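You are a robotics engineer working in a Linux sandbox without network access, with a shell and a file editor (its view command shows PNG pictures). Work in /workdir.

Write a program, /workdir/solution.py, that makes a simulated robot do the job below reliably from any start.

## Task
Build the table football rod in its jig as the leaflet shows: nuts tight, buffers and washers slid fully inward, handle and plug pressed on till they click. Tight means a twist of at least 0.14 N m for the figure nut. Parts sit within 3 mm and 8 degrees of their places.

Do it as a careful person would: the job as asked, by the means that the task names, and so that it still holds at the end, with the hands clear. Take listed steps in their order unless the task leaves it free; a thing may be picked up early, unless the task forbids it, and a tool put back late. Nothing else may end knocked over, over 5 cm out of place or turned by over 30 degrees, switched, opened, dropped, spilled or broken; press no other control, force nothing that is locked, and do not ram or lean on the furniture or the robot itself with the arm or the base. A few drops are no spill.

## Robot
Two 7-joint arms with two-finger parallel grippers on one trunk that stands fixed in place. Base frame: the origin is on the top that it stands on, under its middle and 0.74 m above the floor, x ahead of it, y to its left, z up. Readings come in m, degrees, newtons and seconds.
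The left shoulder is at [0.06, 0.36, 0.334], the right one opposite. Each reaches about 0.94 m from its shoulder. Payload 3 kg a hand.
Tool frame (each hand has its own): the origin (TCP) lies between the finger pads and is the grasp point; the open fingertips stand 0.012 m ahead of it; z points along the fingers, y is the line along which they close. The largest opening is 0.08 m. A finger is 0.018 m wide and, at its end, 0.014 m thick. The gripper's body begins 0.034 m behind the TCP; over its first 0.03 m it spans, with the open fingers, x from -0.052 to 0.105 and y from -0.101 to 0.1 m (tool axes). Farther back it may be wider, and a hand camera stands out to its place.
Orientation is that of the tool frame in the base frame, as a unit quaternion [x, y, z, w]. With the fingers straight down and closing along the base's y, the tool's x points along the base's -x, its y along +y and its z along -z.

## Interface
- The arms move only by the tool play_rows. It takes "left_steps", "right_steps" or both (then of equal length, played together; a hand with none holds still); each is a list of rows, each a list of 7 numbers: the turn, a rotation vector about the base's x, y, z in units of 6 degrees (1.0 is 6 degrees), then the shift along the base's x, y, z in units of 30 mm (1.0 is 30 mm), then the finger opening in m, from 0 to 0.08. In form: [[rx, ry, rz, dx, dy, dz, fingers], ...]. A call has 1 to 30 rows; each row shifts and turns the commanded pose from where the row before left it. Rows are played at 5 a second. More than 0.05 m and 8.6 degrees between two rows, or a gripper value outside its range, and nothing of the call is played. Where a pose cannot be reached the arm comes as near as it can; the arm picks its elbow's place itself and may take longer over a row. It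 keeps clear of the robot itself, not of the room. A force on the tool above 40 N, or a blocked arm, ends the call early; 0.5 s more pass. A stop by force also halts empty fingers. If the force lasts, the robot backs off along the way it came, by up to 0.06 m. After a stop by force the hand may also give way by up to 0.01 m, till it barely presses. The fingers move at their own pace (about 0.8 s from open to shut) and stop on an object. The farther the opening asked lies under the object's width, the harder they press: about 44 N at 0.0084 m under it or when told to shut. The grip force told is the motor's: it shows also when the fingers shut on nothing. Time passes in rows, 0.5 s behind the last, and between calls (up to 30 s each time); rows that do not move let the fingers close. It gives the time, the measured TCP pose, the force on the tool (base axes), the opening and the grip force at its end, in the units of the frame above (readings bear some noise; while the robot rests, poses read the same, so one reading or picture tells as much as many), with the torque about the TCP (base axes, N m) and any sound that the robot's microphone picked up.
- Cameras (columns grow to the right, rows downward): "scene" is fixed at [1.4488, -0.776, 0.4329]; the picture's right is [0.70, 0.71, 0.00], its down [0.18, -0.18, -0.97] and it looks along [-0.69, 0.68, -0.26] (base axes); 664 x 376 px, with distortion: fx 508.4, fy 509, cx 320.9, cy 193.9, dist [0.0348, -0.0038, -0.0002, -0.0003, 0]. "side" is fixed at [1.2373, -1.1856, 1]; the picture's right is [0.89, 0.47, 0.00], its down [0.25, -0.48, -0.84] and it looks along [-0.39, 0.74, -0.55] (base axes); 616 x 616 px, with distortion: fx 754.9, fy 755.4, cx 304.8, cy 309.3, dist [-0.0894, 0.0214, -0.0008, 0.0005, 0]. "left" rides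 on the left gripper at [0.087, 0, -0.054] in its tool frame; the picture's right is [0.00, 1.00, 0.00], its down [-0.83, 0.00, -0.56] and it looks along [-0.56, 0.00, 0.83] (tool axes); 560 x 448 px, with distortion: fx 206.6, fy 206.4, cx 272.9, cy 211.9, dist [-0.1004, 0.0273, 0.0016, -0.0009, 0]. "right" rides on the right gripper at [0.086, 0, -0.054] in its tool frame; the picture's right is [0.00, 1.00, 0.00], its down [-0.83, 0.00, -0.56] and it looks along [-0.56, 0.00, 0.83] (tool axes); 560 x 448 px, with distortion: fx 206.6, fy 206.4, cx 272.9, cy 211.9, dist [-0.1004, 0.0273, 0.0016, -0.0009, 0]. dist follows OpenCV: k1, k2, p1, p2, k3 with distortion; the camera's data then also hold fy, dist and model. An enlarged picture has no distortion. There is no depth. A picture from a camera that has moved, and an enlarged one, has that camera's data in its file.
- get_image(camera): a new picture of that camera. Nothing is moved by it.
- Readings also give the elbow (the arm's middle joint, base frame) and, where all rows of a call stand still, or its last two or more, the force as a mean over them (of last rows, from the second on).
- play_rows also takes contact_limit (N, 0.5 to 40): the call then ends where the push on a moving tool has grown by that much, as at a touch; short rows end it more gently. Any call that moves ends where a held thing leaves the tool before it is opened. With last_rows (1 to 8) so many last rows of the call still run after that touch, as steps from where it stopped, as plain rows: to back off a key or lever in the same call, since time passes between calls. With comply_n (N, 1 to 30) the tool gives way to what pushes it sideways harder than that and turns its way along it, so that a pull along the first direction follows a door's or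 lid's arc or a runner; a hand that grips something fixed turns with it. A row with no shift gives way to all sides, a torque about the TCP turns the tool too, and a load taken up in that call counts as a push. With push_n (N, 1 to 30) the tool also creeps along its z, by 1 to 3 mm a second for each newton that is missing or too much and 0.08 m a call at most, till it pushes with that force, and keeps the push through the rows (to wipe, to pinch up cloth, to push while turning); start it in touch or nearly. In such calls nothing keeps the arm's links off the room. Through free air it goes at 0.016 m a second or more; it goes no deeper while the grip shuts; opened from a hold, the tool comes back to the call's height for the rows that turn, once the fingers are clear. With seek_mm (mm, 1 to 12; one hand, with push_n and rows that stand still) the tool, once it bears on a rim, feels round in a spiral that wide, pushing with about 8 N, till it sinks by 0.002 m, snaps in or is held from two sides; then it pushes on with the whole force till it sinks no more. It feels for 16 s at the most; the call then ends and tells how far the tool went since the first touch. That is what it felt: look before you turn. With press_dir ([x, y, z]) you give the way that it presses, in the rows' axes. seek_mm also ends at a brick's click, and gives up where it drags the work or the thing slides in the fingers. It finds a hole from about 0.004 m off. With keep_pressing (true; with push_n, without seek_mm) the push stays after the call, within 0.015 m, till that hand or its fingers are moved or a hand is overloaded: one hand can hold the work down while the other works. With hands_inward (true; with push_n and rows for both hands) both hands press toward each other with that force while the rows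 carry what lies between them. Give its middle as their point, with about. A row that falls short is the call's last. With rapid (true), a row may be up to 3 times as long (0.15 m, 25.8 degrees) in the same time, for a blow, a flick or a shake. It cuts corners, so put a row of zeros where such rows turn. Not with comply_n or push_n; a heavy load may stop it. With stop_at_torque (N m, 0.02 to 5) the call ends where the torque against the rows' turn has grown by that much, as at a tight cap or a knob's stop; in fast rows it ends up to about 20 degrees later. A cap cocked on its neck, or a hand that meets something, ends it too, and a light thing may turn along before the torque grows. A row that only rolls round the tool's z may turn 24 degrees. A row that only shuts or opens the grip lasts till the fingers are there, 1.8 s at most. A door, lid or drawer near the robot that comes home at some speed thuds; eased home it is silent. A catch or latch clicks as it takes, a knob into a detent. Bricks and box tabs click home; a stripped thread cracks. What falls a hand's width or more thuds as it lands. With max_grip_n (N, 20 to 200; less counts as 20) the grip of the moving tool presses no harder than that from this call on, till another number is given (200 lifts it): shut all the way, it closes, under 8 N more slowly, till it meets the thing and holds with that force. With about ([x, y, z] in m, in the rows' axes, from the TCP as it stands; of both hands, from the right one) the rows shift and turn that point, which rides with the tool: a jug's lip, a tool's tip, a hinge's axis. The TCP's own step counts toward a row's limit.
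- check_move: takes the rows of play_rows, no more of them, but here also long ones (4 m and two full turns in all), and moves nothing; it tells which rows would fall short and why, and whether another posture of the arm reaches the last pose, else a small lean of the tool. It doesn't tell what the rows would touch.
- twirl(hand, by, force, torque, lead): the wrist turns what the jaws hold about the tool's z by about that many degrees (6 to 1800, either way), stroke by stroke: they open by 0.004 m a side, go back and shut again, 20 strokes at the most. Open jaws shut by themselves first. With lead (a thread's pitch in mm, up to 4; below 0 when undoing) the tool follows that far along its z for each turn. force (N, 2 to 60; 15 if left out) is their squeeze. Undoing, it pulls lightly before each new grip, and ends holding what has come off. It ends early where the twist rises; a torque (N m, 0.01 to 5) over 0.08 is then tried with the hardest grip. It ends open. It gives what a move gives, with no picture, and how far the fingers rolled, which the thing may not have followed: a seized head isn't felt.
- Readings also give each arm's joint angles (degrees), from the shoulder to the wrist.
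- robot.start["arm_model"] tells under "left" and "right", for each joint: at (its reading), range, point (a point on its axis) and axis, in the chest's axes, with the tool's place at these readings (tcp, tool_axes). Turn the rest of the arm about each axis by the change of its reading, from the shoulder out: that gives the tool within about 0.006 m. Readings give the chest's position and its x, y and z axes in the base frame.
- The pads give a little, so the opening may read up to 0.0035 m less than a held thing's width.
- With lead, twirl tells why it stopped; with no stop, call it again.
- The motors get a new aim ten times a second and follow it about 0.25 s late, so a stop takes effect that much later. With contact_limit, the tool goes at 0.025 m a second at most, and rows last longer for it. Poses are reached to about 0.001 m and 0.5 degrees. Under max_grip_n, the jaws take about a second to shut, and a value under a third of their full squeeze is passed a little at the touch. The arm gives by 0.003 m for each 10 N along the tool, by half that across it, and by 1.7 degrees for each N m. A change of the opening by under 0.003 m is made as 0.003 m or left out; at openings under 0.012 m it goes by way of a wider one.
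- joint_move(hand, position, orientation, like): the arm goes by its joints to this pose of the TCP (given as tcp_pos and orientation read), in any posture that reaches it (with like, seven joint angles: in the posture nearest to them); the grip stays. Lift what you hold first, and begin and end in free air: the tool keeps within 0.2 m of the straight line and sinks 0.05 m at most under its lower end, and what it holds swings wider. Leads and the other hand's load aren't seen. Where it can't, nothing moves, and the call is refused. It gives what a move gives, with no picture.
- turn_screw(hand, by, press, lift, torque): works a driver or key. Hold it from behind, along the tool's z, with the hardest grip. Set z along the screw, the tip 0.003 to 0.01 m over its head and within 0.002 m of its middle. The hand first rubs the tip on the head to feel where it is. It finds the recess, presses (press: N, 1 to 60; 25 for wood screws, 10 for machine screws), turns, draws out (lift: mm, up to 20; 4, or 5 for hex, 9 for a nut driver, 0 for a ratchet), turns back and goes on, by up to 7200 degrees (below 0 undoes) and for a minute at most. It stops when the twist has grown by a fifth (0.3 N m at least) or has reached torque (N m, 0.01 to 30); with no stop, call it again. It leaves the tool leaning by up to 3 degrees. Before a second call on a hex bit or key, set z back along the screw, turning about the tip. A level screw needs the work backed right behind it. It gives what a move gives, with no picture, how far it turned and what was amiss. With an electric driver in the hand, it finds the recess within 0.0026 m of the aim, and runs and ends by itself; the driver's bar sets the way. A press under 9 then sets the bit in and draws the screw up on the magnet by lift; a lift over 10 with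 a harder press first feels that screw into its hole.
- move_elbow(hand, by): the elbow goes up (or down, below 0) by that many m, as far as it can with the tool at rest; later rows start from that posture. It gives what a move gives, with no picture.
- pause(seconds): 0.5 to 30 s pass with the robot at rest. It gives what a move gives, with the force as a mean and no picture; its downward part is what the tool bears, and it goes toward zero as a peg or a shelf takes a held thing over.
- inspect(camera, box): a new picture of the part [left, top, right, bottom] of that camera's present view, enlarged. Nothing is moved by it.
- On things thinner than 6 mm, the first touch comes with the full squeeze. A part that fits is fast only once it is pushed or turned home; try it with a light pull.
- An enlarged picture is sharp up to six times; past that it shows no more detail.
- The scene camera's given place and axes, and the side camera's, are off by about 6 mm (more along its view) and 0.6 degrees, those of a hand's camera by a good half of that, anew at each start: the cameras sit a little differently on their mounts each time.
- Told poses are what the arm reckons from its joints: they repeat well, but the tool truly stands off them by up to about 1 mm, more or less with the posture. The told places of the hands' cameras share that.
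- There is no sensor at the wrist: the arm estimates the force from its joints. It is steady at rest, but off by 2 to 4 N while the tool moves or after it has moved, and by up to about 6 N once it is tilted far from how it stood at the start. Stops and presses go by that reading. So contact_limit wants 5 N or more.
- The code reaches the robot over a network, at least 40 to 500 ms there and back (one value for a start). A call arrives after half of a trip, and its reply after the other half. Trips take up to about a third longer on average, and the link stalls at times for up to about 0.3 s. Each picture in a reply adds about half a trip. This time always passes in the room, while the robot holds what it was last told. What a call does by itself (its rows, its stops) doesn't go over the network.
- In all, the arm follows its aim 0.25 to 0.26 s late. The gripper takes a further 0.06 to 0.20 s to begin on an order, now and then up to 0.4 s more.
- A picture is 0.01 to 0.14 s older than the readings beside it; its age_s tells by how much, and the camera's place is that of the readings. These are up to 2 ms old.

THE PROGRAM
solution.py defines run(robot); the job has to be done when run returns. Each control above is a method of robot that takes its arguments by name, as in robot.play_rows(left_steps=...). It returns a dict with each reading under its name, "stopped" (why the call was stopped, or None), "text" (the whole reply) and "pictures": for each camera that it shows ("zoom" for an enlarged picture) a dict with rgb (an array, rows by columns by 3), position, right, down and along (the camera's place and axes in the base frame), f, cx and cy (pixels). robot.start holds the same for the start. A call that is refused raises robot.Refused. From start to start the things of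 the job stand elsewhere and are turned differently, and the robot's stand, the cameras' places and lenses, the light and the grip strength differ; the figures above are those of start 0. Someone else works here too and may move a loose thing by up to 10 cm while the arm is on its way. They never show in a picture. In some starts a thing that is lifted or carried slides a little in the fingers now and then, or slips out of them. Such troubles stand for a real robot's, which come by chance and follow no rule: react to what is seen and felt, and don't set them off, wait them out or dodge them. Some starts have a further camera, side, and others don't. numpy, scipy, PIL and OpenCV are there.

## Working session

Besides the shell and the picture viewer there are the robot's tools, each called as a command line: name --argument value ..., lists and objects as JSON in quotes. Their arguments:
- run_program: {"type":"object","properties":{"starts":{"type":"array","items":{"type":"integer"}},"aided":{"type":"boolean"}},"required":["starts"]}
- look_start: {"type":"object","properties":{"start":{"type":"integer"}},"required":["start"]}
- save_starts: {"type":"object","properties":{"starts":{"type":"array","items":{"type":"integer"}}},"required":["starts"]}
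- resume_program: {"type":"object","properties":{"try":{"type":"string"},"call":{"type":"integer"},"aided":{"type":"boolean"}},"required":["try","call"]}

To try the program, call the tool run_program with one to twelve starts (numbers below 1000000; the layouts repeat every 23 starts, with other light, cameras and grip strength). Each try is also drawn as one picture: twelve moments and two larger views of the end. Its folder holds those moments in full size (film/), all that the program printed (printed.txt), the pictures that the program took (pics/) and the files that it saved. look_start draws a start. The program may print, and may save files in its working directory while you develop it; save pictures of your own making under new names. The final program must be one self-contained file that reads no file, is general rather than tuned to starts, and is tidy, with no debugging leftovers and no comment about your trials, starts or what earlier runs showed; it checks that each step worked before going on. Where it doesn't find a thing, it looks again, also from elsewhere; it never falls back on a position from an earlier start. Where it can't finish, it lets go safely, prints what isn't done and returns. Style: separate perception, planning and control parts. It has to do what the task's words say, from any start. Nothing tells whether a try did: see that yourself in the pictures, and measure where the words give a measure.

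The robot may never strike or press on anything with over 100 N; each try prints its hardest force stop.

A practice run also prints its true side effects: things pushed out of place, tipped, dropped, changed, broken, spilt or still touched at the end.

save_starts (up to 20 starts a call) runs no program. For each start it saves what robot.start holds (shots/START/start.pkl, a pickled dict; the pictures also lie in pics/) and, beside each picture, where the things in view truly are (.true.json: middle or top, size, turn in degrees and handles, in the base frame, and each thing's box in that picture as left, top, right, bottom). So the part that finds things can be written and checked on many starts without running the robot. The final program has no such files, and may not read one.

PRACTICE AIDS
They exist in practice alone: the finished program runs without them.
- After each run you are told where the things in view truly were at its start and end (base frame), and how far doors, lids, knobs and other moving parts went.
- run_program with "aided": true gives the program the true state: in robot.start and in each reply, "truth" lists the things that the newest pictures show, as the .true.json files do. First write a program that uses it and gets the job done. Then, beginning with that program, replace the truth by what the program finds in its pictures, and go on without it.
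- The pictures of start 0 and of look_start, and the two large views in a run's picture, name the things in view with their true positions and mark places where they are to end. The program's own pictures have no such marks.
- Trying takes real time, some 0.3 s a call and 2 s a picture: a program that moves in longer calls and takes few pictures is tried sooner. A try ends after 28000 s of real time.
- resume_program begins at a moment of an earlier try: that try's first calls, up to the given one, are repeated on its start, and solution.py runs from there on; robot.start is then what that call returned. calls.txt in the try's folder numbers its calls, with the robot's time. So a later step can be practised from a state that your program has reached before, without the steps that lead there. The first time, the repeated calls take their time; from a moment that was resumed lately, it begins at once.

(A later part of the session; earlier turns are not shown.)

```bash
cd /workdir && ls && wc -l src/*.py && cat build.sh && cat src/a_model.py
```

```text
a0.png
a1.png
a2.png
a3.png
a4.png
a5.png
a6.png
a7.png
bak
build.sh
dev
fit001.jpg
fit002.jpg
fit003.jpg
fit004.jpg
fit005.jpg
fit006.jpg
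fit007.jpg
fit008.jpg
fit009.jpg
fit010.jpg
fit011.jpg
fit012.jpg
fit013.jpg
fit014.jpg
fit015.jpg
fit016.jpg
fit017.jpg
fit018.jpg
fit019.jpg
fit020.jpg
fit021.jpg
fit022.jpg
fit023.jpg
fit024.jpg
fit025.jpg
fit026.jpg
fit027.jpg
fit028.jpg
fit029.jpg
fit030.jpg
fit031.jpg
fit032.jpg
fit033.jpg
fit034.jpg
fit035.jpg
fit036.jpg
fit037.jpg
fit038.jpg
fit039.jpg
fit040.jpg
fit041.jpg
fit042.jpg
fit043.jpg
fit044.jpg
fit045.jpg
fit046.jpg
fit047.jpg
fit048.jpg
fit049.jpg
fit050.jpg
fit051.jpg
fit052.jpg
fit053.jpg
fit054.jpg
fit055.jpg
fit056.jpg
fit057.jpg
fit058.jpg
fit059.jpg
fit060.jpg
fit061.jpg
fit062.jpg
fit063.jpg
fit064.jpg
fit065.jpg
fit066.jpg
fit067.jpg
fit068.jpg
fit069.jpg
fit070.jpg
fit071.jpg
fit072.jpg
fit073.jpg
fit074.jpg
fit075.jpg
fit076.jpg
fit077.jpg
fit078.jpg
fit079.jpg
fit080.jpg
fit081.jpg
fit082.jpg
fit083.jpg
fit084.jpg
fit085.jpg
fit086.jpg
fit087.jpg
fit088.jpg
fit089.jpg
fit090.jpg
fit091.jpg
fit092.jpg
fit093.jpg
fit094.jpg
fit095.jpg
fit096.jpg
fit097.jpg
fit098.jpg
fit099.jpg
fit100.jpg
fit101.jpg
fit102.jpg
fit103.jpg
fit104.jpg
fit105.jpg
fit106.jpg
fit107.jpg
fit108.jpg
fit109.jpg
fit110.jpg
fit111.jpg
fit112.jpg
fit113.jpg
fit114.jpg
fit115.jpg
fit116.jpg
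fit117.jpg
fit118.jpg
fit119.jpg
fit120.jpg
fit121.jpg
fit122.jpg
fit123.jpg
fit124.jpg
fit125.jpg
fit126.jpg
fit127.jpg
fit128.jpg
fit129.jpg
fit130.jpg
fit131.jpg
fit132.jpg
fit133.jpg
fit134.jpg
fit135.jpg
fit136.jpg
fit137.jpg
fit138.jpg
fit139.jpg
fit140.jpg
fit141.jpg
fit142.jpg
fit143.jpg
fit144.jpg
fit145.jpg
fit146.jpg
fit147.jpg
fit148.jpg
fit149.jpg
fit150.jpg
fit151.jpg
fit152.jpg
fit153.jpg
fit154.jpg
fit155.jpg
fit156.jpg
fit157.jpg
fit158.jpg
fit159.jpg
fit160.jpg
fit161.jpg
fit162.jpg
fit163.jpg
fit164.jpg
fit165.jpg
fit166.jpg
fit167.jpg
fit168.jpg
fit169.jpg
fit170.jpg
fit171.jpg
fit172.jpg
fit173.jpg
fit174.jpg
fit175.jpg
fit176.jpg
fit177.jpg
fit178.jpg
fit179.jpg
fit180.jpg
fit181.jpg
fit182.jpg
fit183.jpg
fit184.jpg
fit185.jpg
fit186.jpg
fit187.jpg
fit188.jpg
fit189.jpg
fit190.jpg
fit191.jpg
fit192.jpg
fit193.jpg
fit194.jpg
fit195.jpg
fit196.jpg
fit197.jpg
fit198.jpg
fit199.jpg
fit200.jpg
fit201.jpg
fit202.jpg
fit203.jpg
fit204.jpg
fit205.jpg
fit206.jpg
fit207.jpg
fit208.jpg
fit209.jpg
fit210.jpg
fit211.jpg
fit212.jpg
fit213.jpg
fit214.jpg
fit215.jpg
fit216.jpg
fit217.jpg
fit218.jpg
fit219.jpg
fit220.jpg
fit221.jpg
fit222.jpg
fit223.jpg
fit224.jpg
fit225.jpg
fit226.jpg
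fit227.jpg
fit228.jpg
fit229.jpg
fit230.jpg
fit231.jpg
fit232.jpg
fit233.jpg
fit234.jpg
fit235.jpg
fit236.jpg
fit237.jpg
fit238.jpg
fit239.jpg
fit240.jpg
fit241.jpg
fit242.jpg
fit243.jpg
fit244.jpg
fit245.jpg
fit246.jpg
fit247.jpg
fit248.jpg
fit249.jpg
fit250.jpg
fit251.jpg
fit252.jpg
fit253.jpg
fit254.jpg
fit255.jpg
fit256.jpg
fit257.jpg
fit258.jpg
fit259.jpg
fit260.jpg
fit261.jpg
fit262.jpg
fit263.jpg
fit264.jpg
fit265.jpg
fit266.jpg
fit267.jpg
fit268.jpg
fit269.jpg
fit270.jpg
fit271.jpg
fit272.jpg
fit273.jpg
fit274.jpg
fit275.jpg
fit276.jpg
fit277.jpg
fit278.jpg
fit279.jpg
fit280.jpg
fit281.jpg
fit282.jpg
fit283.jpg
fit284.jpg
fit285.jpg
fit286.jpg
fit287.jpg
fit288.jpg
fit289.jpg
fit290.jpg
fit291.jpg
fit292.jpg
fit293.jpg
fit294.jpg
fit295.jpg
fit296.jpg
fit297.jpg
fit298.jpg
fit299.jpg
fit300.jpg
fit301.jpg
fit302.jpg
fit303.jpg
fit304.jpg
fit305.jpg
fit306.jpg
fit307.jpg
fit308.jpg
fit309.jpg
fit310.jpg
fit311.jpg
fit312.jpg
fit313.jpg
fit314.jpg
fit315.jpg
fit316.jpg
fit317.jpg
fit318.jpg
fit319.jpg
fit320.jpg
fit321.jpg
fit322.jpg
fit323.jpg
fit324.jpg
fit325.jpg
fit326.jpg
fit327.jpg
fit328.jpg
fit329.jpg
fit330.jpg
fit331.jpg
fit332.jpg
fit333.jpg
fit334.jpg
fit335.jpg
fit336.jpg
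fit337.jpg
fit338.jpg
fit339.jpg
fit340.jpg
fit341.jpg
fit342.jpg
fit343.jpg
fit344.jpg
fit345.jpg
fit346.jpg
fit347.jpg
fit348.jpg
fit349.jpg
fit350.jpg
fit351.jpg
fit352.jpg
fit353.jpg
fit354.jpg
fit355.jpg
fit356.jpg
fit357.jpg
fit358.jpg
fit359.jpg
fit360.jpg
fit361.jpg
fit362.jpg
fit363.jpg
fit364.jpg
fit365.jpg
fit366.jpg
fit367.jpg
fit368.jpg
fit369.jpg
fit370.jpg
fit371.jpg
fit372.jpg
fit373.jpg
fit374.jpg
fit375.jpg
fit376.jpg
fit377.jpg
fit378.jpg
fit379.jpg
fit380.jpg
fit381.jpg
fit382.jpg
fit383.jpg
fit384.jpg
fit385.jpg
fit386.jpg
fit387.jpg
fit388.jpg
fit389.jpg
fit390.jpg
fit391.jpg
fit392.jpg
fit393.jpg
fit394.jpg
fit395.jpg
fit396.jpg
fit397.jpg
fit398.jpg
fit399.jpg
fit400.jpg
fit401.jpg
fit402.jpg
fit403.jpg
fit404.jpg
fit405.jpg
fit406.jpg
fit407.jpg
fit408.jpg
fit409.jpg
fit410.jpg
fit411.jpg
fit412.jpg
fit413.jpg
fit414.jpg
fit415.jpg
fit416.jpg
fit417.jpg
fit418.jpg
fit419.jpg
fit420.jpg
fit421.jpg
fit422.jpg
fit423.jpg
fit424.jpg
fit425.jpg
fit426.jpg
fit427.jpg
fit428.jpg
fit429.jpg
fit430.jpg
fit431.jpg
fit432.jpg
fit433.jpg
fit434.jpg
fit435.jpg
fit436.jpg
fit437.jpg
fit438.jpg
fit439.jpg
fit440.jpg
fit441.jpg
fit442.jpg
fit443.jpg
fit444.jpg
fit445.jpg
fit446.jpg
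fit447.jpg
fit448.jpg
fit449.jpg
fit450.jpg
fit451.jpg
fit452.jpg
fit453.jpg
fit454.jpg
fit455.jpg
fit456.jpg
fit457.jpg
fit458.jpg
fit459.jpg
fit460.jpg
fit461.jpg
fit462.jpg
fit463.jpg
fit464.jpg
fit465.jpg
fit466.jpg
fit467.jpg
fit468.jpg
fit469.jpg
fit470.jpg
fit471.jpg
fit472.jpg
fit473.jpg
fit474.jpg
fit475.jpg
fit476.jpg
fit477.jpg
fit478.jpg
fit479.jpg
fit480.jpg
fit481.jpg
fit482.jpg
fit483.jpg
fit484.jpg
fit485.jpg
fit486.jpg
fit487.jpg
fit488.jpg
fit489.jpg
fit490.jpg
fit491.jpg
fit492.jpg
fit493.jpg
fit494.jpg
fit495.jpg
fit496.jpg
fit497.jpg
fit498.jpg
fit499.jpg
fit500.jpg
fit501.jpg
fit502.jpg
fit503.jpg
fit504.jpg
fit505.jpg
fit506.jpg
fit507.jpg
fit508.jpg
fit509.jpg
fit510.jpg
fit511.jpg
fit512.jpg
fit513.jpg
fit514.jpg
fit515.jpg
fit516.jpg
fit517.jpg
fit518.jpg
fit519.jpg
fit520.jpg
fit521.jpg
fit522.jpg
fit523.jpg
fit524.jpg
fit525.jpg
fit526.jpg
fit527.jpg
fit528.jpg
fit529.jpg
fit530.jpg
fit531.jpg
fit532.jpg
fit533.jpg
fit534.jpg
fit535.jpg
fit536.jpg
fit537.jpg
fit538.jpg
fit539.jpg
fit540.jpg
fit541.jpg
fit542.jpg
fit543.jpg
fit544.jpg
fit545.jpg
fit546.jpg
fit547.jpg
fit548.jpg
fit549.jpg
fit550.jpg
fit551.jpg
fit552.jpg
fit553.jpg
fit554.jpg
fit555.jpg
fit556.jpg
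fit557.jpg
fit558.jpg
fit559.jpg
fit560.jpg
fit561.jpg
fit562.jpg
fit563.jpg
fit564.jpg
fit565.jpg
fit566.jpg
fit567.jpg
fit568.jpg
fit569.jpg
fit570.jpg
fit571.jpg
fit572.jpg
fit573.jpg
fit574.jpg
fit575.jpg
fit576.jpg
fit577.jpg
fit578.jpg
fit579.jpg
fit580.jpg
fit581.jpg
fit582.jpg
fit583.jpg
fit584.jpg
fit585.jpg
fit586.jpg
fit587.jpg
fit588.jpg
fit589.jpg
fit590.jpg
fit591.jpg
fit592.jpg
fit593.jpg
fit594.jpg
fit595.jpg
fit596.jpg
fit597.jpg
fit598.jpg
fit599.jpg
fit600.jpg
fit601.jpg
fit602.jpg
fit603.jpg
fit604.jpg
fit605.jpg
fit606.jpg
fit607.jpg
fit608.jpg
fit609.jpg
fit610.jpg
fit611.jpg
fit612.jpg
fit613.jpg
fit614.jpg
fit615.jpg
fit616.jpg
fit617.jpg
fit618.jpg
fit619.jpg
fit620.jpg
fit621.jpg
fit622.jpg
fit623.jpg
fit624.jpg
fit625.jpg
fit626.jpg
fit627.jpg
fit628.jpg
fit629.jpg
fit630.jpg
fit631.jpg
fit632.jpg
fit633.jpg
fit634.jpg
fit635.jpg
fit636.jpg
fit637.jpg
fit638.jpg
fit639.jpg
fit640.jpg
fit641.jpg
fit642.jpg
fit643.jpg
fit644.jpg
fit645.jpg
fit646.jpg
fit647.jpg
fit648.jpg
fit649.jpg
fit650.jpg
fit651.jpg
fit652.jpg
fit653.jpg
fit654.jpg
fit655.jpg
fit656.jpg
fit657.jpg
fit658.jpg
fit659.jpg
fit660.jpg
fit661.jpg
fit662.jpg
fit663.jpg
fit664.jpg
fit665.jpg
fit666.jpg
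fit667.jpg
fit668.jpg
fit669.jpg
fit670.jpg
fit671.jpg
fit672.jpg
fit673.jpg
fit674.jpg
fit675.jpg
fit676.jpg
fit677.jpg
fit678.jpg
fit679.jpg
fit680.jpg
fit681.jpg
fit682.jpg
fit683.jpg
fit684.jpg
fit685.jpg
fit686.jpg
fit687.jpg
fit688.jpg
fit689.jpg
fit690.jpg
fit691.jpg
fit692.jpg
fit693.jpg
fit694.jpg
fit695.jpg
fit696.jpg
fit697.jpg
fit698.jpg
fit699.jpg
fit700.jpg
fit701.jpg
fit702.jpg
fit703.jpg
fit704.jpg
fit705.jpg
fit706.jpg
fit707.jpg
fit708.jpg
fit709.jpg
fit710.jpg
fit711.jpg
fit712.jpg
fit713.jpg
fit714.jpg
fit715.jpg
fit716.jpg
fit717.jpg
fit718.jpg
fit719.jpg
fit720.jpg
fit721.jpg
fit722.jpg
fit723.jpg
fit724.jpg
fit725.jpg
fit726.jpg
fit727.jpg
fit728.jpg
fit729.jpg
fit730.jpg
fit731.jpg
fit732.jpg
fit733.jpg
fit734.jpg
fit735.jpg
fit736.jpg
fit737.jpg
fit738.jpg
fit739.jpg
fit740.jpg
fit741.jpg
fit742.jpg
fit743.jpg
fit744.jpg
fit745.jpg
fit746.jpg
fit747.jpg
fit748.jpg
fit749.jpg
fit750.jpg
fit751.jpg
fit752.jpg
fit753.jpg
fit754.jpg
fit755.jpg
fit756.jpg
fit757.jpg
fit758.jpg
fit759.jpg
fit760.jpg
fit761.jpg
fit762.jpg
fit763.jpg
fit764.jpg
fit765.jpg
fit766.jpg
fit767.jpg
fit768.jpg
fit769.jpg
fit770.jpg
fit771.jpg
fit772.jpg
fit773.jpg
fit774.jpg
fit775.jpg
fit776.jpg
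fit777.jpg
fit778.jpg
fit779.jpg
fit780.jpg
fit781.jpg
fit782.jpg
fit783.jpg
fit784.jpg
fit785.jpg
fit786.jpg
fit787.jpg
fit788.jpg
fit789.jpg
fit790.jpg
fit791.jpg
fit792.jpg
fit793.jpg
fit794.jpg
fit795.jpg
fit796.jpg
fit797.jpg
fit798.jpg
fit799.jpg
fit800.jpg
fit801.jpg
fit802.jpg
fit803.jpg
fit804.jpg
fit805.jpg
fit806.jpg
fit807.jpg
fit808.jpg
fit809.jpg
fit810.jpg
fit811.jpg
fit812.jpg
fit813.jpg
fit814.jpg
fit815.jpg
fit816.jpg
fit817.jpg
fit818.jpg
fit819.jpg
fit820.jpg
fit821.jpg
fit822.jpg
fit823.jpg
fit824.jpg
fit825.jpg
fit826.jpg
fit827.jpg
fit828.jpg
fit829.jpg
fit830.jpg
fit831.jpg
fit832.jpg
fit833.jpg
fit834.jpg
fit835.jpg
fit836.jpg
fit837.jpg
fit838.jpg
fit839.jpg
fit840.jpg
fit841.jpg
fit842.jpg
fit843.jpg
fit844.jpg
fit845.jpg
fit846.jpg
fit847.jpg
fit848.jpg
fit849.jpg
fit850.jpg
fit851.jpg
fit852.jpg
fit853.jpg
fit854.jpg
fit855.jpg
fit856.jpg
fit857.jpg
fit858.jpg
fit859.jpg
m.png
m1.png
m2.png
m2_mount.npy
m3.png
m_mount.npy
mont.py
mounts.npy
pics
runs
shots
solution.py
src
start0
sub.py
truth.py
   319 src/a_model.py
   479 src/b_perception.py
   365 src/c_planning.py
   229 src/d_control.py
   663 src/e_task.py
   154 src/z_debug.py
  2209 total
#!/bin/bash
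# build.sh [dev-main [checkpoint]]  : with an argument, a development build
cd /workdir
if [ -n "$1" ]; then cat src/[a-y]_*.py src/z_debug.py "$1" > solution.py; else cat src/[a-y]_*.py > solution.py; fi
if [ -n "$2" ]; then echo "STATE='$(cat $2)'" >> solution.py; fi
python3 -c "import ast;ast.parse(open('solution.py').read())"
"""Builds the table football rod in its jig, in the order of the leaflet.

Parts of this file:
  geometry    rigid transforms and the shapes of the parts and of the hand
  perception  finding parts in the hand cameras' pictures, camera calibration
  planning    grasps, viewpoints and free places
  control     moving the arms and fingers
  task        the leaflet's steps, each with its check

Lengths are in metres and angles in degrees; shapes are drawn in millimetres.
"""
import contextlib
import copy
import itertools
from dataclasses import dataclass, replace
from functools import partial

import cv2
import numpy as np
from scipy.ndimage import median_filter
from scipy.spatial.transform import Rotation

MM = 0.001


class Trouble(Exception):
    """A step did not work."""


# ============================================================================
# Geometry
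# ============================================================================

def shift(x=0.0, y=0.0, z=0.0):
    pose = np.eye(4)
    pose[:3, 3] = x, y, z
    return pose


def turn(x=0.0, y=0.0, z=0.0):
    pose = np.eye(4)
    pose[:3, :3] = Rotation.from_rotvec([x, y, z], degrees=True).as_matrix()
    return pose


def twist(six):
    return shift(*six[:3]) @ turn(*six[3:6])


def inverse(pose):
    return np.linalg.inv(pose)


def apply(pose, points):
    return np.asarray(points) @ pose[:3, :3].T + pose[:3, 3]


def origin(pose):
    return pose[:3, 3].copy()


def moved(pose, by):
    """The pose shifted along the base's axes."""
    return shift(*by) @ pose


def raised(pose, by):
    return shift(z=by) @ pose


def at_height(pose, z):
    return raised(pose, z - pose[2, 3])


def rotation_vector(pose):
    return Rotation.from_matrix(pose[:3, :3]).as_rotvec(degrees=True)


def difference(pose, reference):
    """Shift and turn that lead from the reference to the pose, in the base's axes."""
    return np.r_[origin(pose) - origin(reference), rotation_vector(pose @ inverse(reference))]


def is_near(pose, reference, distance, angle):
    miss = difference(pose, reference)
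    return length(miss[:3]) < distance and length(miss[3:]) < angle


def heading(pose):
    """Turn about the vertical of a pose whose z axis points roughly up."""
    return np.degrees(np.arctan2(pose[1, 0] - pose[0, 1], pose[0, 0] + pose[1, 1]))


def bearing(vector):
    return np.degrees(np.arctan2(vector[1], vector[0]))


def levelled(pose):
    return shift(*origin(pose)) @ turn(z=heading(pose))


def through(right, left):
    """The upright pose midway between two points whose y axis runs from the first to the second."""
    x, y, z = (left - right) / length(left - right)
    return shift(*(left + right) / 2) @ turn(z=np.degrees(np.arctan2(-x, y))) @ turn(x=np.degrees(np.arcsin(z)))


def tilt(pose, reference=np.eye(4), axis=2):
    """The angle between an axis of the pose and the same axis of the reference."""
    return np.degrees(np.arccos(np.clip(pose[:3, axis] @ reference[:3, axis], -1, 1)))


def wrapped(angle, middle=0.0):
    return (angle - middle + 180.0) % 360.0 - 180.0 + middle


def length(vector):
    return float(np.linalg.norm(vector))


UP, DOWN = np.array([0.0, 0.0, 1.0]), np.array([0.0, 0.0, -1.0])
FINGERS_DOWN = turn(y=180)
ACROSS, ALL_ROUND = (90, -90), tuple(range(0, 360, 45))


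def tool_down(position, yaw=0.0):
    return shift(*position) @ turn(z=yaw) @ FINGERS_DOWN


def tool_yaw(tool):
    return heading(tool @ FINGERS_DOWN)


def lean(tool):
    return tilt(tool, FINGERS_DOWN)


def box(xs, ys, zs, rounding=0.3):
    low, high = np.sort([xs, ys, zs], axis=1).T
    octant = np.array([v for v in itertools.product(range(4), repeat=3) if sum(v) == 3], float)
    octant /= np.linalg.norm(octant, axis=1, keepdims=True)
    signs = np.array(list(itertools.product((-1, 1), repeat=3)))
    corners = signs[:, None] * ((high - low) / 2 - rounding + rounding * octant)
    return ((low + high) / 2 + corners).reshape(-1, 3) * MM


def lathe(profile, axis="z", at=(0, 0, 0), sides=48):
    """Body of revolution from (radius, place along the axis) pairs."""
    angles = np.arange(sides) * 2 * np.pi / sides
    rings = np.vstack([np.c_[r * np.cos(angles), r * np.sin(angles), np.full(sides, h)] for r, h in profile])
    return (np.roll(rings, "zxy".index(axis), axis=1) + at) * MM


def cylinder(radius, start, end, axis="z", chamfer=0.6, at=(0, 0, 0)):
    return lathe([(radius - chamfer, start), (radius, start + chamfer),
                  (radius, end - chamfer), (radius - chamfer, end)], axis, at)


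@dataclass
class Piece:
    """A convex piece of a shape.

    cue names the colour by which its outline shows; without one it only hides
    other outlines. With a normal it is a mark on a face, such as a hole.
    """
    points: np.ndarray
    cue: str = None
    normal: tuple = None


# A figure's half has its origin on the stud's axis in the joint face, x toward
# the feet and z along the stud. Round parts for the rod have their axis along y.

def figure_half(side):
    return [Piece(box((-20, 22), (-14.95, 14.95), (0, 14 * side), 3.0), "red"),
            Piece(box((-39.9, -20), (-8.9, 8.9), (0, 10 * side), 3.8), "red"),
            Piece(box((22, 34), (-8.5, 8.5), (0, 8.5 * side), 0.8)),
            Piece(box((34, 60.2), (-6.9, 6.9), (0, 5.5 * side), 1.2), "red"),
            Piece(box((60.2, 74.9), (-11.9, 11.9), (0, 7.4 * side), 1.5), "dark"),
            Piece(lathe([(7.5, -15.5), (7.5, 15.5)], "y", sides=12))]


def nest_shape():
    pieces = [Piece(box((-24.45, 24.45), (-18.45, 18.45), (-19.8, 0)), "wood")]
    for sx, sy in itertools.product((-1, 1), repeat=2):
        pieces += [Piece(box((24.45 * sx, 13.55 * sx), (18.45 * sy, 15.5 * sy), (-1, 7)), "wood"),
                   Piece(box((24.45 * sx, 21.5 * sx), (15.5 * sy, 8.9 * sy), (-1, 7)), "wood")]
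    return pieces


def hand_shape(gap):
    """Fingers and palm in the tool frame, a little oversize."""
    half = gap / MM / 2
    pieces = [Piece(box((-30, 30), (-101, 101), (-90, -35), 3))]
    for side in (-1, 1):
        tip = box((-9.3, 9.3), (side * (half - 0.3), side * (half + 14.5)), (-6, 10.5), 1.5)
        neck = box((-9.3, 9.3), (side * (half + 8), side * (half + 16)), (-8, -5))
        wrist = box((-10.5, 10.5), (side * (half + 12), side * (half + 27)), (-34, -21))
        pieces += [Piece(tip), Piece(np.vstack([neck, wrist]))]
    return pieces


def slab(xs, ys, z, step):
    """A grid of points at one z."""
    axes = [np.linspace(low, high, int(np.ceil((high - low) / step)) + 1) for low, high in (xs, ys)]
    return np.stack(np.meshgrid(*axes, [z]), axis=-1).reshape(-1, 3) * MM


FINGER_POINTS = np.vstack([slab((-9.7, 9.7), (0, np.interp(z, (-22, -6), (28, 16))), z, 2)
                           for z in range(12, -34, -4)])
BODY_POINTS = np.vstack([slab((-20, 20), (-102, 102), -33, 4), slab((-27, 27), (-102, 102), -60, 4),
                         slab((-54, -26), (-19, 19), -46, 4), slab((74, 100), (-14, 14), -49, 4),
                         slab((74, 114), (-14, 14), -68, 4), lathe([(145, -207)], sides=120)])


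def hand_points(gap):
    """Points all through the fingers, the palm and the camera and round the wrist, in the tool frame."""
    finger = FINGER_POINTS + (0, gap / 2, 0)
    return np.vstack([finger, finger * (1, -1, 1), BODY_POINTS])


def disc(radius, height):
    return lathe([(radius, height)])


@dataclass(eq=False)
class Kind:
    """A kind of part.

    A lie is a pose in which it can rest over a point of the mat, with the turn after which it
    looks the same again; the first is the one to fit it from. The look is the coloured pieces by
    which it is told from afar. The stand is what may hide some of it while it lies there.
    """
    name: str
    shape: list
    lies: list
    look: list = None
    stand: tuple = ()

    def __post_init__(self):
        self.cue, self.core = self.shape[0].cue, self.shape[0].points.mean(axis=0)
        self.look = self.look or [piece for piece in self.shape if piece.cue == self.cue]
        self.points = np.vstack([piece.points for piece in self.shape if piece.cue] or [self.shape[0].points])
        self.middle = (self.points.min(axis=0) + self.points.max(axis=0)) / 2
        self.is_long = np.ptp(self.points, axis=0).max() > 50 * MM


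@dataclass(eq=False)
class Part:
    """A part in its pose; it is studied once that has been seen from two sides."""
    kind: Kind
    pose: np.ndarray
    studied: bool = False

    @property
    def outlines(self):
        return [apply(self.pose, piece.points) for piece in self.kind.shape]

    @property
    def middle(self):
        return apply(self.pose, self.kind.middle)

    def is_at(self, other):
        return length(apply(self.pose, self.kind.core) - apply(other.pose, other.kind.core)) < 11 * MM

    def is_seated_as(self, other):
        return other is not None and is_near(other.pose, self.pose, 2.5 * MM, 5)


def lying(height, repeat, attitude=np.eye(4)):
    return shift(z=height * MM) @ attitude, repeat


NEST_PITCH = 150 * MM
FOOT_REST = Piece(box((62, 73), (-10, 10), (-19.8, 7)), "wood")
NEST = Kind("nest", nest_shape(), [lying(32, 360)], nest_shape() + [FOOT_REST])
PLATE = Kind("plate", [Piece(box((-57, 70), (-186, 186), (-32, -19.8)))]
             + [Piece(FOOT_REST.points + (0, k * NEST_PITCH, 0)) for k in (-1, 0, 1)], [])
BACK = Kind("figure back", figure_half(-1) + [Piece(cylinder(2.5, -7, 24))], [lying(14, 360)])
FRONT = Kind("figure front", figure_half(1) + [Piece(disc(2.9, 14), "hole", (0, 0, 1))], [lying(0, 360)])
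NUT = Kind("nut", [Piece(cylinder(10.47, 0, 10), "brass")], [lying(0, 0), lying(10.5, 180, turn(x=90))])
BUFFER = Kind("buffer", [Piece(cylinder(13.48, -11, 11, "y"), "dark")], [lying(13.5, 180), lying(11, 0, turn(x=90))])
WASHER = Kind("washer", [Piece(cylinder(13.5, -2, 2, "y"), "white")], [lying(13.5, 180), lying(2, 0, turn(x=90))],
              stand=(Piece(box((-11, 11), (-6, 6), (-13.5, -5))),))
HANDLE = Kind("handle", [Piece(cylinder(15.96, -50.1, 50.1, "y"), "dark")], [lying(16, 180)])
PLUG = Kind("plug", [Piece(lathe([(13.2, 0), (13.45, 0.4), (13.45, 10.15), (12.95, 11.4), (11.7, 11.9)], "y"), "red"),
                     Piece(lathe([(7.97, -10.1), (8.97, -8), (8.97, 0)], "y"), "red")],
            [lying(13.5, 360), lying(10.1, 0, turn(x=90)), lying(11.9, 0, turn(x=-90))])
GREY_BAND = Piece(cylinder(7.05, -31, 31, "y", 0.2), "dark")
ROD = Kind("rod", [GREY_BAND, Piece(cylinder(7, -593, -31, "y")), Piece(cylinder(7, 31, 37, "y"))], [lying(26, 360)],
           [GREY_BAND, Piece(box((-7, 7), (-130, -31), (-7, 7)), "other"), Piece(box((-7, 7), (42, 52), (-7, 7)), "mat")])

FIGURE = Kind("figure", figure_half(1) + figure_half(-1), [])
ROD_PIECE = Kind("piece of rod", [Piece(cylinder(7, -35, 35, "y"))], [])

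COUNTS = {BACK: 3, FRONT: 3, HANDLE: 1, PLUG: 1, NUT: 3, BUFFER: 2, WASHER: 2, ROD: 1}
HALVES, ROUND = (BACK, FRONT), (BUFFER, WASHER, HANDLE, PLUG)

RING_STOP = 19 * MM
NEST_ABOVE_MAT = 32 * MM
HALF_THICKNESS = 14 * MM
STUD_TIP = 24 * MM
SEAT_IN_NEST = shift(-1 * MM, 0, HALF_THICKNESS)
BAND_FROM_MIDDLE_HOLE = shift(y=333 * MM)
ROD_ENDS = {-1: 260 * MM, 1: 370 * MM}
HALF_LENGTHS = {BUFFER: 11 * MM, WASHER: 2 * MM, HANDLE: 50 * MM}
HANDLE_BORE = 59 * MM
SPIGOT = 10 * MM
THREAD_PITCH = 0.8 * MM
FINGER_EDGE, FINGERTIP = 9 * MM, 12 * MM
NUT_FACE = shift(z=10 * MM)


def spun_toward(kind, pose, direction):
    """The pose; for a round part, turned about its axis so that its top, as it lies on its rim, faces that way."""
    x, y, z = direction @ pose[:3, :3]
    if kind is NUT:
        return pose @ turn(z=np.degrees(np.arctan2(-x, y)))
    return pose @ turn(y=np.degrees(np.arctan2(x, z))) if kind in ROUND else pose
```

```bash
cd /workdir && cat src/c_planning.py
```

```text
# ============================================================================
# Planning
# ============================================================================

@dataclass
class Grip:
    """A way to hold a part that is so wide, with jaws that open by the squeeze less.

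    The tool comes down the part's z at one of the yaws, till that point of the part lies so deep
    ahead of the TCP. The slant then turns it about its own x and y through the point, and one of
    the spins about the part's axes. To lay the part down, the hand may lean by the tipping angle.
    """
    point: tuple
    depth: float
    width: float
    yaws: tuple = (0, 180)
    squeeze: float = 10 * MM
    slant: tuple = (0, 0)
    spins: tuple = ((0, 0),)
    tipping: float = 30

    @property
    def slack(self):
        """By how much the part may be wider between jaws that close on it askew."""
        return 14 * MM * abs(np.sin(np.radians(self.slant[0])))

    def tools(self, pose):
        return [pose @ shift(*np.multiply(self.point, MM)) @ turn(*spin) @ turn(z=yaw) @ FINGERS_DOWN
                @ turn(*self.slant) @ shift(z=-self.depth * MM) for spin in self.spins for yaw in self.yaws]

    def reaches(self, tool, pose):
        """Whether the point lies between the pads."""
        x, _, z = apply(inverse(tool) @ pose, np.multiply(self.point, MM))
        return abs(x) < FINGER_EDGE and z < 11.3 * MM


GRIPS = {BACK: Grip((1, 0, -7), 7.5, 30 * MM),
         FRONT: Grip((17.5, 0, 6), 7.8, 30 * MM),
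         NUT: Grip((0, 0, 5), 9.5, 21 * MM, ALL_ROUND),
         BUFFER: Grip((0, 0, 0), 5, 27 * MM, ACROSS, 3 * MM),
         WASHER: Grip((0, 0, 0), 5, 27 * MM, ACROSS),
         HANDLE: Grip((0, 0, 0), 4, 32 * MM, ACROSS),
         PLUG: Grip((0, 10.5, 0), 5, 27 * MM, ACROSS),
         ROD: Grip((0, 0, 0), 3, 14 * MM, ACROSS)}
# A front that lies upside down is taken by its feet and swung over its head.
TURN_OVER = Grip((68, 0, 3.7), 8, 24 * MM, spins=((0, 138),), tipping=70)
# A nut that lies upside down is first stood on its rim, with a grip that is swung by this angle.
ONTO_RIM = -134
BY_STUD = Grip((0, 0, 17), 0, 5 * MM, ALL_ROUND)
# Places along a figure half, with its width and thickness there.
FIGURE_SECTIONS = ((1, 30, 14), (17.5, 30, 14), (-14, 30, 14), (-31, 18, 10), (47, 14, 5.5), (70, 24, 7.4))
MOST_LEAN, MOST_STRAIN = 50, 145
LEVEL_WAYS = [origin(turn(z=angle) @ shift(1)) for angle in range(0, 360, 20)]


def righting_grips(kind, swings):
    """Slanted grips across a short round part that does not lie the way it is fitted."""
    point, spins = ((0, 0, 5), (0,)) if kind is NUT else ((0, 6 if kind is PLUG else 0, 0), ALL_ROUND)
    return [replace(GRIPS[kind], point=point, depth=3.5, slant=(0, swing), spins=[(0, spin) for spin in spins])
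            for swing in swings]


def half_grips(kind):
    """Grips across a figure half at each of its sections, from each of its four sides; the straightest first."""
    grips = []
    for (x, width, thick), roll in itertools.product(FIGURE_SECTIONS, (0, 90, -90, 180)):
        across, high = (thick, width) if roll % 180 else (width, thick)
        point = (x, 0, np.sign(kind.core[2]) * thick / 2) + apply(turn(x=roll), (0, 0, max(high / 2 - 4, 0)))
        if abs(x) > 10 or not roll % 180:
            grips.append(Grip(point, 3, across * MM, spins=((roll, 0),)))
    grips += [BY_STUD] * (kind is BACK)
    return [replace(grip, slant=(askew, swing))
            for swing in (0, 22, -22) for askew in (0, 10, -10, 22, -22) for grip in grips]


def fitting_grips(kind):
    """The camera stays on the outer side of the handle and the plug. A ring also goes on with the hand leaning out."""
    if kind in (HANDLE, PLUG):
        return [replace(GRIPS[kind], yaws=(-90,))]
    return [GRIPS[kind], *(righting_grips(kind, (-22, -42)) if kind in (BUFFER, WASHER) else ())]


def shifting_grips(kind):
    """Grips that are good enough to lay a part elsewhere."""
    if kind in HALVES:
        return [TURN_OVER] * (kind is FRONT) + half_grips(kind)
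    if kind is HANDLE:
        grips = [replace(GRIPS[kind], point=(0, y, 0)) for y in (0, -20, 20, -40, 40)]
    else:
        grips = [GRIPS[kind], *righting_grips(kind, (-22, -42, 22, 42, 60))]
    if kind is NUT:
        grips += [replace(GRIPS[kind], point=(0, 0, 7.5), yaws=range(0, 360, 15))]
        grips += righting_grips(kind, (-60, ONTO_RIM, 90, -90, 180))
    if kind in (BUFFER, WASHER, PLUG):
        by_faces = replace(GRIPS[kind], depth=1, width=np.ptp(kind.points[:, 1]), yaws=(0, 180))
        grips += [replace(by_faces, point=(x, kind.middle[1] / MM, 4)) for x in (0, 7, -7, 12, -12)]
        grips += [replace(GRIPS[kind], point=(0, GRIPS[kind].point[1] + y, 0)) for y in (6, -6)]
    return grips + [replace(grip, slant=(roll, 0)) for grip in grips for roll in (6, -6) if not any(grip.slant)]


def footprint(part, by=(0, 0, 0)):
    return Chart.drawn([points + by for points in part.outlines])


class Relief:
    """How high things stand over each cell of the chart."""

    def __init__(self, ground, parts):
        self.heights = ground.copy()
        for points in (points for part in parts for points in part.outlines):
            inside = Chart.drawn([points]) > 0
            self.heights[inside] = np.maximum(self.heights[inside], points[:, 2].max())

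    def lift_needed(self, tool, gap):
        """How much higher the hand has to stay at this pose to touch nothing."""
        points = apply(tool, hand_points(gap))
        return max(0.0, (self.heights[Chart.cells_of(points)] - points[:, 2]).max())


class Bench:
    """What is known of the bench: the jig, the parts fitted in it, the loose parts and their stands."""

    def __init__(self, jig):
        self.jig = jig
        self.mat = jig[2, 3] - NEST_ABOVE_MAT
        self.plate = Part(PLATE, jig)
        self.nests = [Part(NEST, jig @ shift(y=k * NEST_PITCH)) for k in (-1, 0, 1)]
        self.fitted, self.loose, self.fallen = [], [], {}
        self.on_mat, self.wood, self.rests, self.clutter = np.zeros((4, *Chart.CELLS), bool)

    @property
    def clear_height(self):
        """At this height of the TCP a hand and its load pass over everything."""
        return self.jig[2, 3] + 70 * MM

    def seat(self, k):
        """Where the halves of figure k belong, counted from the right."""
        return self.nests[k].pose @ SEAT_IN_NEST

    def outward(self, side, distance):
        """The pose on the fitted rod's axis that far from its middle hole, with y toward that side's end."""
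        return self.seat(1) @ turn(z=90 - 90 * side) @ shift(y=distance)

    def ring_seat(self, kind, side):
        """A buffer stops at the outer nest, a washer at the buffer."""
        inner = 2 * HALF_LENGTHS[BUFFER] if kind is WASHER else 0
        return self.outward(side, NEST_PITCH + RING_STOP + inner + HALF_LENGTHS[kind])

    def all_of(self, *kinds):
        return [part for part in self.loose if part.kind in kinds]

    def lacks(self, kind):
        return sum(part.kind is kind for part in self.known) < COUNTS[kind]

    @property
    def known(self):
        return self.loose + self.fitted

    def add_found(self, part):
        """Notes a part, if there is one and it is new. One that has stayed on the rod counts as put on."""
        if part and not any(map(part.is_at, self.known)):
            x, _, z = apply(inverse(self.seat(1)), part.middle)
            (self.fitted if part.kind in ROUND and np.hypot(x, z) < 4 * MM else self.loose).append(part)

    def lies_on_something(self, part):
        return part.middle[2] > self.mat + 15 * MM

    def neighbours(self, part):
        """The other loose parts that lie within a finger's room of it."""
        room = grown(footprint(part), 14) > 0
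        return [other for other in self.loose
                if other is not part and other.kind is not ROD and room[footprint(other) > 0].any()]

    def note_ground(self, chart, y):
        """Takes the mat, the wooden stands and whatever else is no part from the chart's strip about that y."""
        strip = chart.seen & (np.abs(Chart.CORNER[1] + np.arange(Chart.CELLS[1]) * Chart.CELL - y) < 0.26)
        fringes = grown(np.uint8(chart.colours["red"] + chart.colours["brass"] > 0.3), 2) > 0
        self.wood[strip] = ((chart.colours["wood"] > 0.5) & ~fringes)[strip]
        parts = grown(Chart.drawn([chart.shadow(points) for part in self.loose for points in part.outlines]), 4) > 0
        self.clutter[strip] = ((chart.colours["other"] > 0.5) & ~parts)[strip]
        self.on_mat |= chart.on_mat > 0
        for rod in self.all_of(ROD):
            self.rests |= grown(Chart.drawn(rod.outlines), 12) > 0

    def relief(self, without=(), coming=()):
        ground = self.mat + np.where(self.wood, np.where(self.rests, 31 * MM, 6 * MM), 0)
        parts = [self.plate, *self.nests, *self.known, *coming]
        return Relief(ground, [part for part in parts if part not in without])

    def relief_with_figures(self, without):
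        """The relief as it will be when the rod and the figures lie in the jig."""
        halves = [Part(kind, self.seat(k)) for kind in (BACK, FRONT) for k in range(3)]
        return self.relief([*without, *self.all_of(ROD)], [*halves, Part(ROD, self.seat(1) @ BAND_FROM_MIDDLE_HOLE)])

    def bare_mat(self, *reliefs):
        return self.on_mat & np.all([relief.heights < self.mat + MM for relief in reliefs], axis=0)

    @property
    def rods(self):
        return [part for part in self.known if part.kind is ROD]

    def sliding_room(self, part):
        """Where the part can slide on what it lies on; it passes under the rod."""
        lower = self.relief([part, *self.rods]).heights < apply(part.pose, part.kind.points)[:, 2].min() + 2 * MM
        return self.on_mat & lower | (grown(footprint(part), 1) > 0)


def viewpoint(mount, target, yaw, angle, distance, lean=(0, 0)):
    """The tool pose from which the camera sees the target at that angle to the fingers."""
    local = origin(mount) + distance * np.array([-np.sin(np.radians(angle)), 0, np.cos(np.radians(angle))])
    return shift(*target) @ turn(z=yaw) @ FINGERS_DOWN @ turn(*lean) @ shift(*-local)


def calibration_poses(arm, nest):
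    """Views of a nest that differ enough in yaw and lean to tell the camera's mount."""
    views = [(80, 20, 0, 0.16), (80, 45, -20, 0.2), (0, 15, 0, 0.16), (0, 45, 0, 0.2), (0, 45, 25, 0.16),
             (0, 10, -25, 0.16), (-90, 45, 0, 0.2), (-90, 20, 0, 0.16)]
    return [viewpoint(arm.mount, origin(nest), yaw * arm.side, angle, distance, (0, lean))
            for yaw, angle, lean, distance in views]


def survey_pose(arm, x, y):
    """The camera looks down on the whole depth of the mat from over this spot."""
    return viewpoint(arm.mount, (x, y, 0), 0, 17, 0.34, (0, 17))


def camera_over(arm, yaw, target, height):
    """The upright tool pose at that yaw and height from which the camera looks almost straight down on the target."""
    return tool_down((*target[:2], height), yaw) @ shift(-0.88 * arm.mount[0, 3])


def wrist_strain(arm, *tools):
    """How far the tool poses may turn the wrist from the middle of its range; endless where they are out of reach."""
    return max(abs(arm.wrist_turn(tool)) + lean(tool) if arm.reaches(tool) else np.inf for tool in tools)


def in_turn(bench, parts, side):
    """The parts in the order to fetch them: first any that lie on something, then from that side inward."""
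    return sorted(parts, key=lambda part: (not bench.lies_on_something(part), -side * part.middle[1]))


def ways_in(relief, arm, grips, pose, later=None):
    """Each (grip, tool pose, opening) with which the hand fits in by a part, the best first.

    later is the pose that the part is to get, for which the wrist must have room too.
    """
    def strain(tool):
        return wrist_strain(arm, tool, tool if later is None else later @ inverse(pose) @ tool)

    for grip in grips:
        tools = [tool for tool in grip.tools(pose)
                 if lean(tool) < MOST_LEAN and strain(tool) < MOST_STRAIN and not arm.has_failed_at(tool)]
        ways = [(relief.lift_needed(tool, opening), tool, opening)
                for tool in sorted(tools, key=lambda tool: strain(tool) + 3 * lean(tool))
                for opening in grip.width + grip.slack + np.array([14, 10, 6, 22]) * MM]
        for lift, tool, opening in sorted(ways, key=lambda way: round(way[0] / (2 * MM))):
            if grip.reaches(raised(tool, lift), pose):
                yield grip, raised(tool, lift), opening


def way_out(bench, part, tool, gap):
    """The shift that draws a gripped part out from under the rod, so that it can be lifted; or None."""
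    above = [points for rod in bench.rods if rod.pose[2, 3] > part.middle[2] for points in rod.outlines]
    under = grown(Chart.drawn(above), 3) > 0
    if not under[footprint(part) > 0].any():
        return np.zeros(3)
    relief, room = bench.relief([part]), bench.sliding_room(part)
    ways = LEVEL_WAYS
    for distance in np.arange(1, 16) * 5 * MM:
        ways = [way for way in ways if room[footprint(part, distance * way) > 0].all()
                and relief.lift_needed(moved(tool, distance * way), gap) < MM]
        for way in ways:
            if not under[footprint(part, distance * way) > 0].any():
                return distance * way
    return None


def way_to_take(bench, arm, part, grips, later=None):
    """The best way in by a loose part from which there is a way out, with that; or None."""
    for grip, tool, opening in ways_in(bench.relief(), arm, grips, part.pose, later):
        out = way_out(bench, part, tool, grip.width)
        if out is not None:
            return grip, tool, opening, out
    return None


def way_to_drag(bench, arm, part, distance=30 * MM):
    """The wide open tool's pose with one fingertip on top of a part, and a shift into more room; or None."""
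    relief, room, points = bench.relief([part]), bench.sliding_room(part), part.outlines[0]
    top = points[points[:, 2] > points[:, 2].max() - MM].mean(axis=0)
    clearance = np.minimum(cv2.distanceTransform(np.uint8(relief.heights < top[2]), cv2.DIST_L2, 3), 35)
    gains = [clearance[Chart.cells_of(top + distance * way)] - clearance[Chart.cells_of(top)] for way in LEVEL_WAYS]
    tools = [tool_down(top + (FINGERTIP + MM) * UP, yaw) @ shift(y=finger * (aside * MM - WIDE_OPEN / 2))
             for aside in (-7, -2, 3, 7) for yaw in range(0, 360, 15) for finger in (1, -1)]
    tools = [tool for tool in tools if wrist_strain(arm, tool) < MOST_STRAIN and not arm.has_failed_at(tool)]
    for path in (np.linspace(0, distance * LEVEL_WAYS[k], 7) for k in np.argsort(gains)[::-1] if gains[k] > 0):
        if all(room[footprint(part, by) > 0].all() for by in path):
            for tool in tools:
                if not any(relief.lift_needed(moved(tool, by), WIDE_OPEN - MM) for by in path):
                    return tool, path[-1]
    return None


def release_pose(load, place):
    """The tool pose that lays the load at that place. What the hand cannot lean, the part tips by itself."""
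    tool, points = place @ inverse(load.pose), load.kind.points
    share = max(0, 1 - load.grip.tipping / max(lean(tool), 1))
    excess = turn(*share * rotation_vector(tool_down((0, 0, 0), tool_yaw(tool)) @ inverse(tool)))
    pivot = apply(place, points[np.argmin(apply(excess @ place, points)[:, 2])])
    tool = shift(*pivot) @ excess @ shift(*-pivot) @ tool
    carried = np.vstack([apply(load.pose, points), hand_points(load.grip.width + 14 * MM)])
    return raised(tool, apply(place, points)[:, 2].min() - apply(tool, carried)[:, 2].min())


def drawn_back(tool):
    """The tool pose after the hand has drawn back from a part, the way it leans; that tips the part over."""
    return moved(tool, (*(-30 * MM * tool[:2, 2]), 3 * MM))


def next_lie(load):
    """How to lay down a load, and the grip to take it again: as it is fitted, unless that is too far a turn."""
    kind, lie, angle = load.kind, load.kind.lies[0][0], lean(load.pose)
    if kind in HALVES and angle > 100 + load.grip.tipping:
        return shift(z=HALF_THICKNESS) @ turn(x=180) @ lie, TURN_OVER
    if kind is NUT and angle > 150:
        return NUT_FACE @ turn(x=180), *righting_grips(kind, (ONTO_RIM,))
    if kind is NUT and angle > 75:
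        return kind.lies[1][0], *righting_grips(kind, (60,))
    return lie, fitting_grips(kind)[0]


def free_place(bench, arm):
    """The nearest pose on the mat at which the arm can lay down its load and take it again with ease, or None."""
    load, kind = arm.load, arm.load.kind
    lie, regrip = next_lie(load)
    wide = replace(regrip, width=regrip.width + 20 * MM)
    now, later = bench.relief(), bench.relief_with_figures([])
    taboo = np.uint8(~bench.bare_mat(now, later) | bench.clutter)

    def can_lay(tool):
        wrist_over_mat = bench.on_mat[Chart.cells_of(apply(tool, (0, 0, -0.25)))]
        lift = max(now.lift_needed(each, load.grip.width + 14 * MM) for each in (tool, drawn_back(tool)))
        return lift < MM and (lean(tool) < MOST_LEAN or wrist_over_mat)

    places = []
    for yaw in ALL_ROUND:
        pose = shift(z=bench.mat) @ turn(z=yaw) @ lie
        tool = release_pose(load, pose)
        if wrist_strain(arm, moved(tool, (*origin(load.taken)[:2], 0))) < MOST_STRAIN - 15:
            needed = grown(Chart.drawn(Part(kind, pose).outlines, 101), 12 if kind in ROUND else 6)
            for cell in np.argwhere(cv2.dilate(taboo, needed)[::4, ::4] == 0) * 4:
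                places.append([moved(each, [*(Chart.CORNER + cell * Chart.CELL), 0]) for each in (pose, tool)])
    for pose, tool in sorted(places, key=lambda place: length(origin(place[0]) - origin(load.taken))):
        if can_lay(tool) and any(ways_in(later, arm, [wide], pose)):
            return pose
    return None


def search_pattern(way, step):
    """Offsets across the way of an insertion, nearest first."""
    first = DOWN if abs(way[2]) < 0.7 else np.array([0.0, 1.0, 0.0])
    spots = [(0, 0), (1, 0), (-1, 0), (0, 1), (0, -1), (1, 1), (1, -1), (-1, 1), (-1, -1), (2, 0), (-2, 0)]
    return [step * (a * first + b * np.cross(way, first)) for a, b in spots]
```

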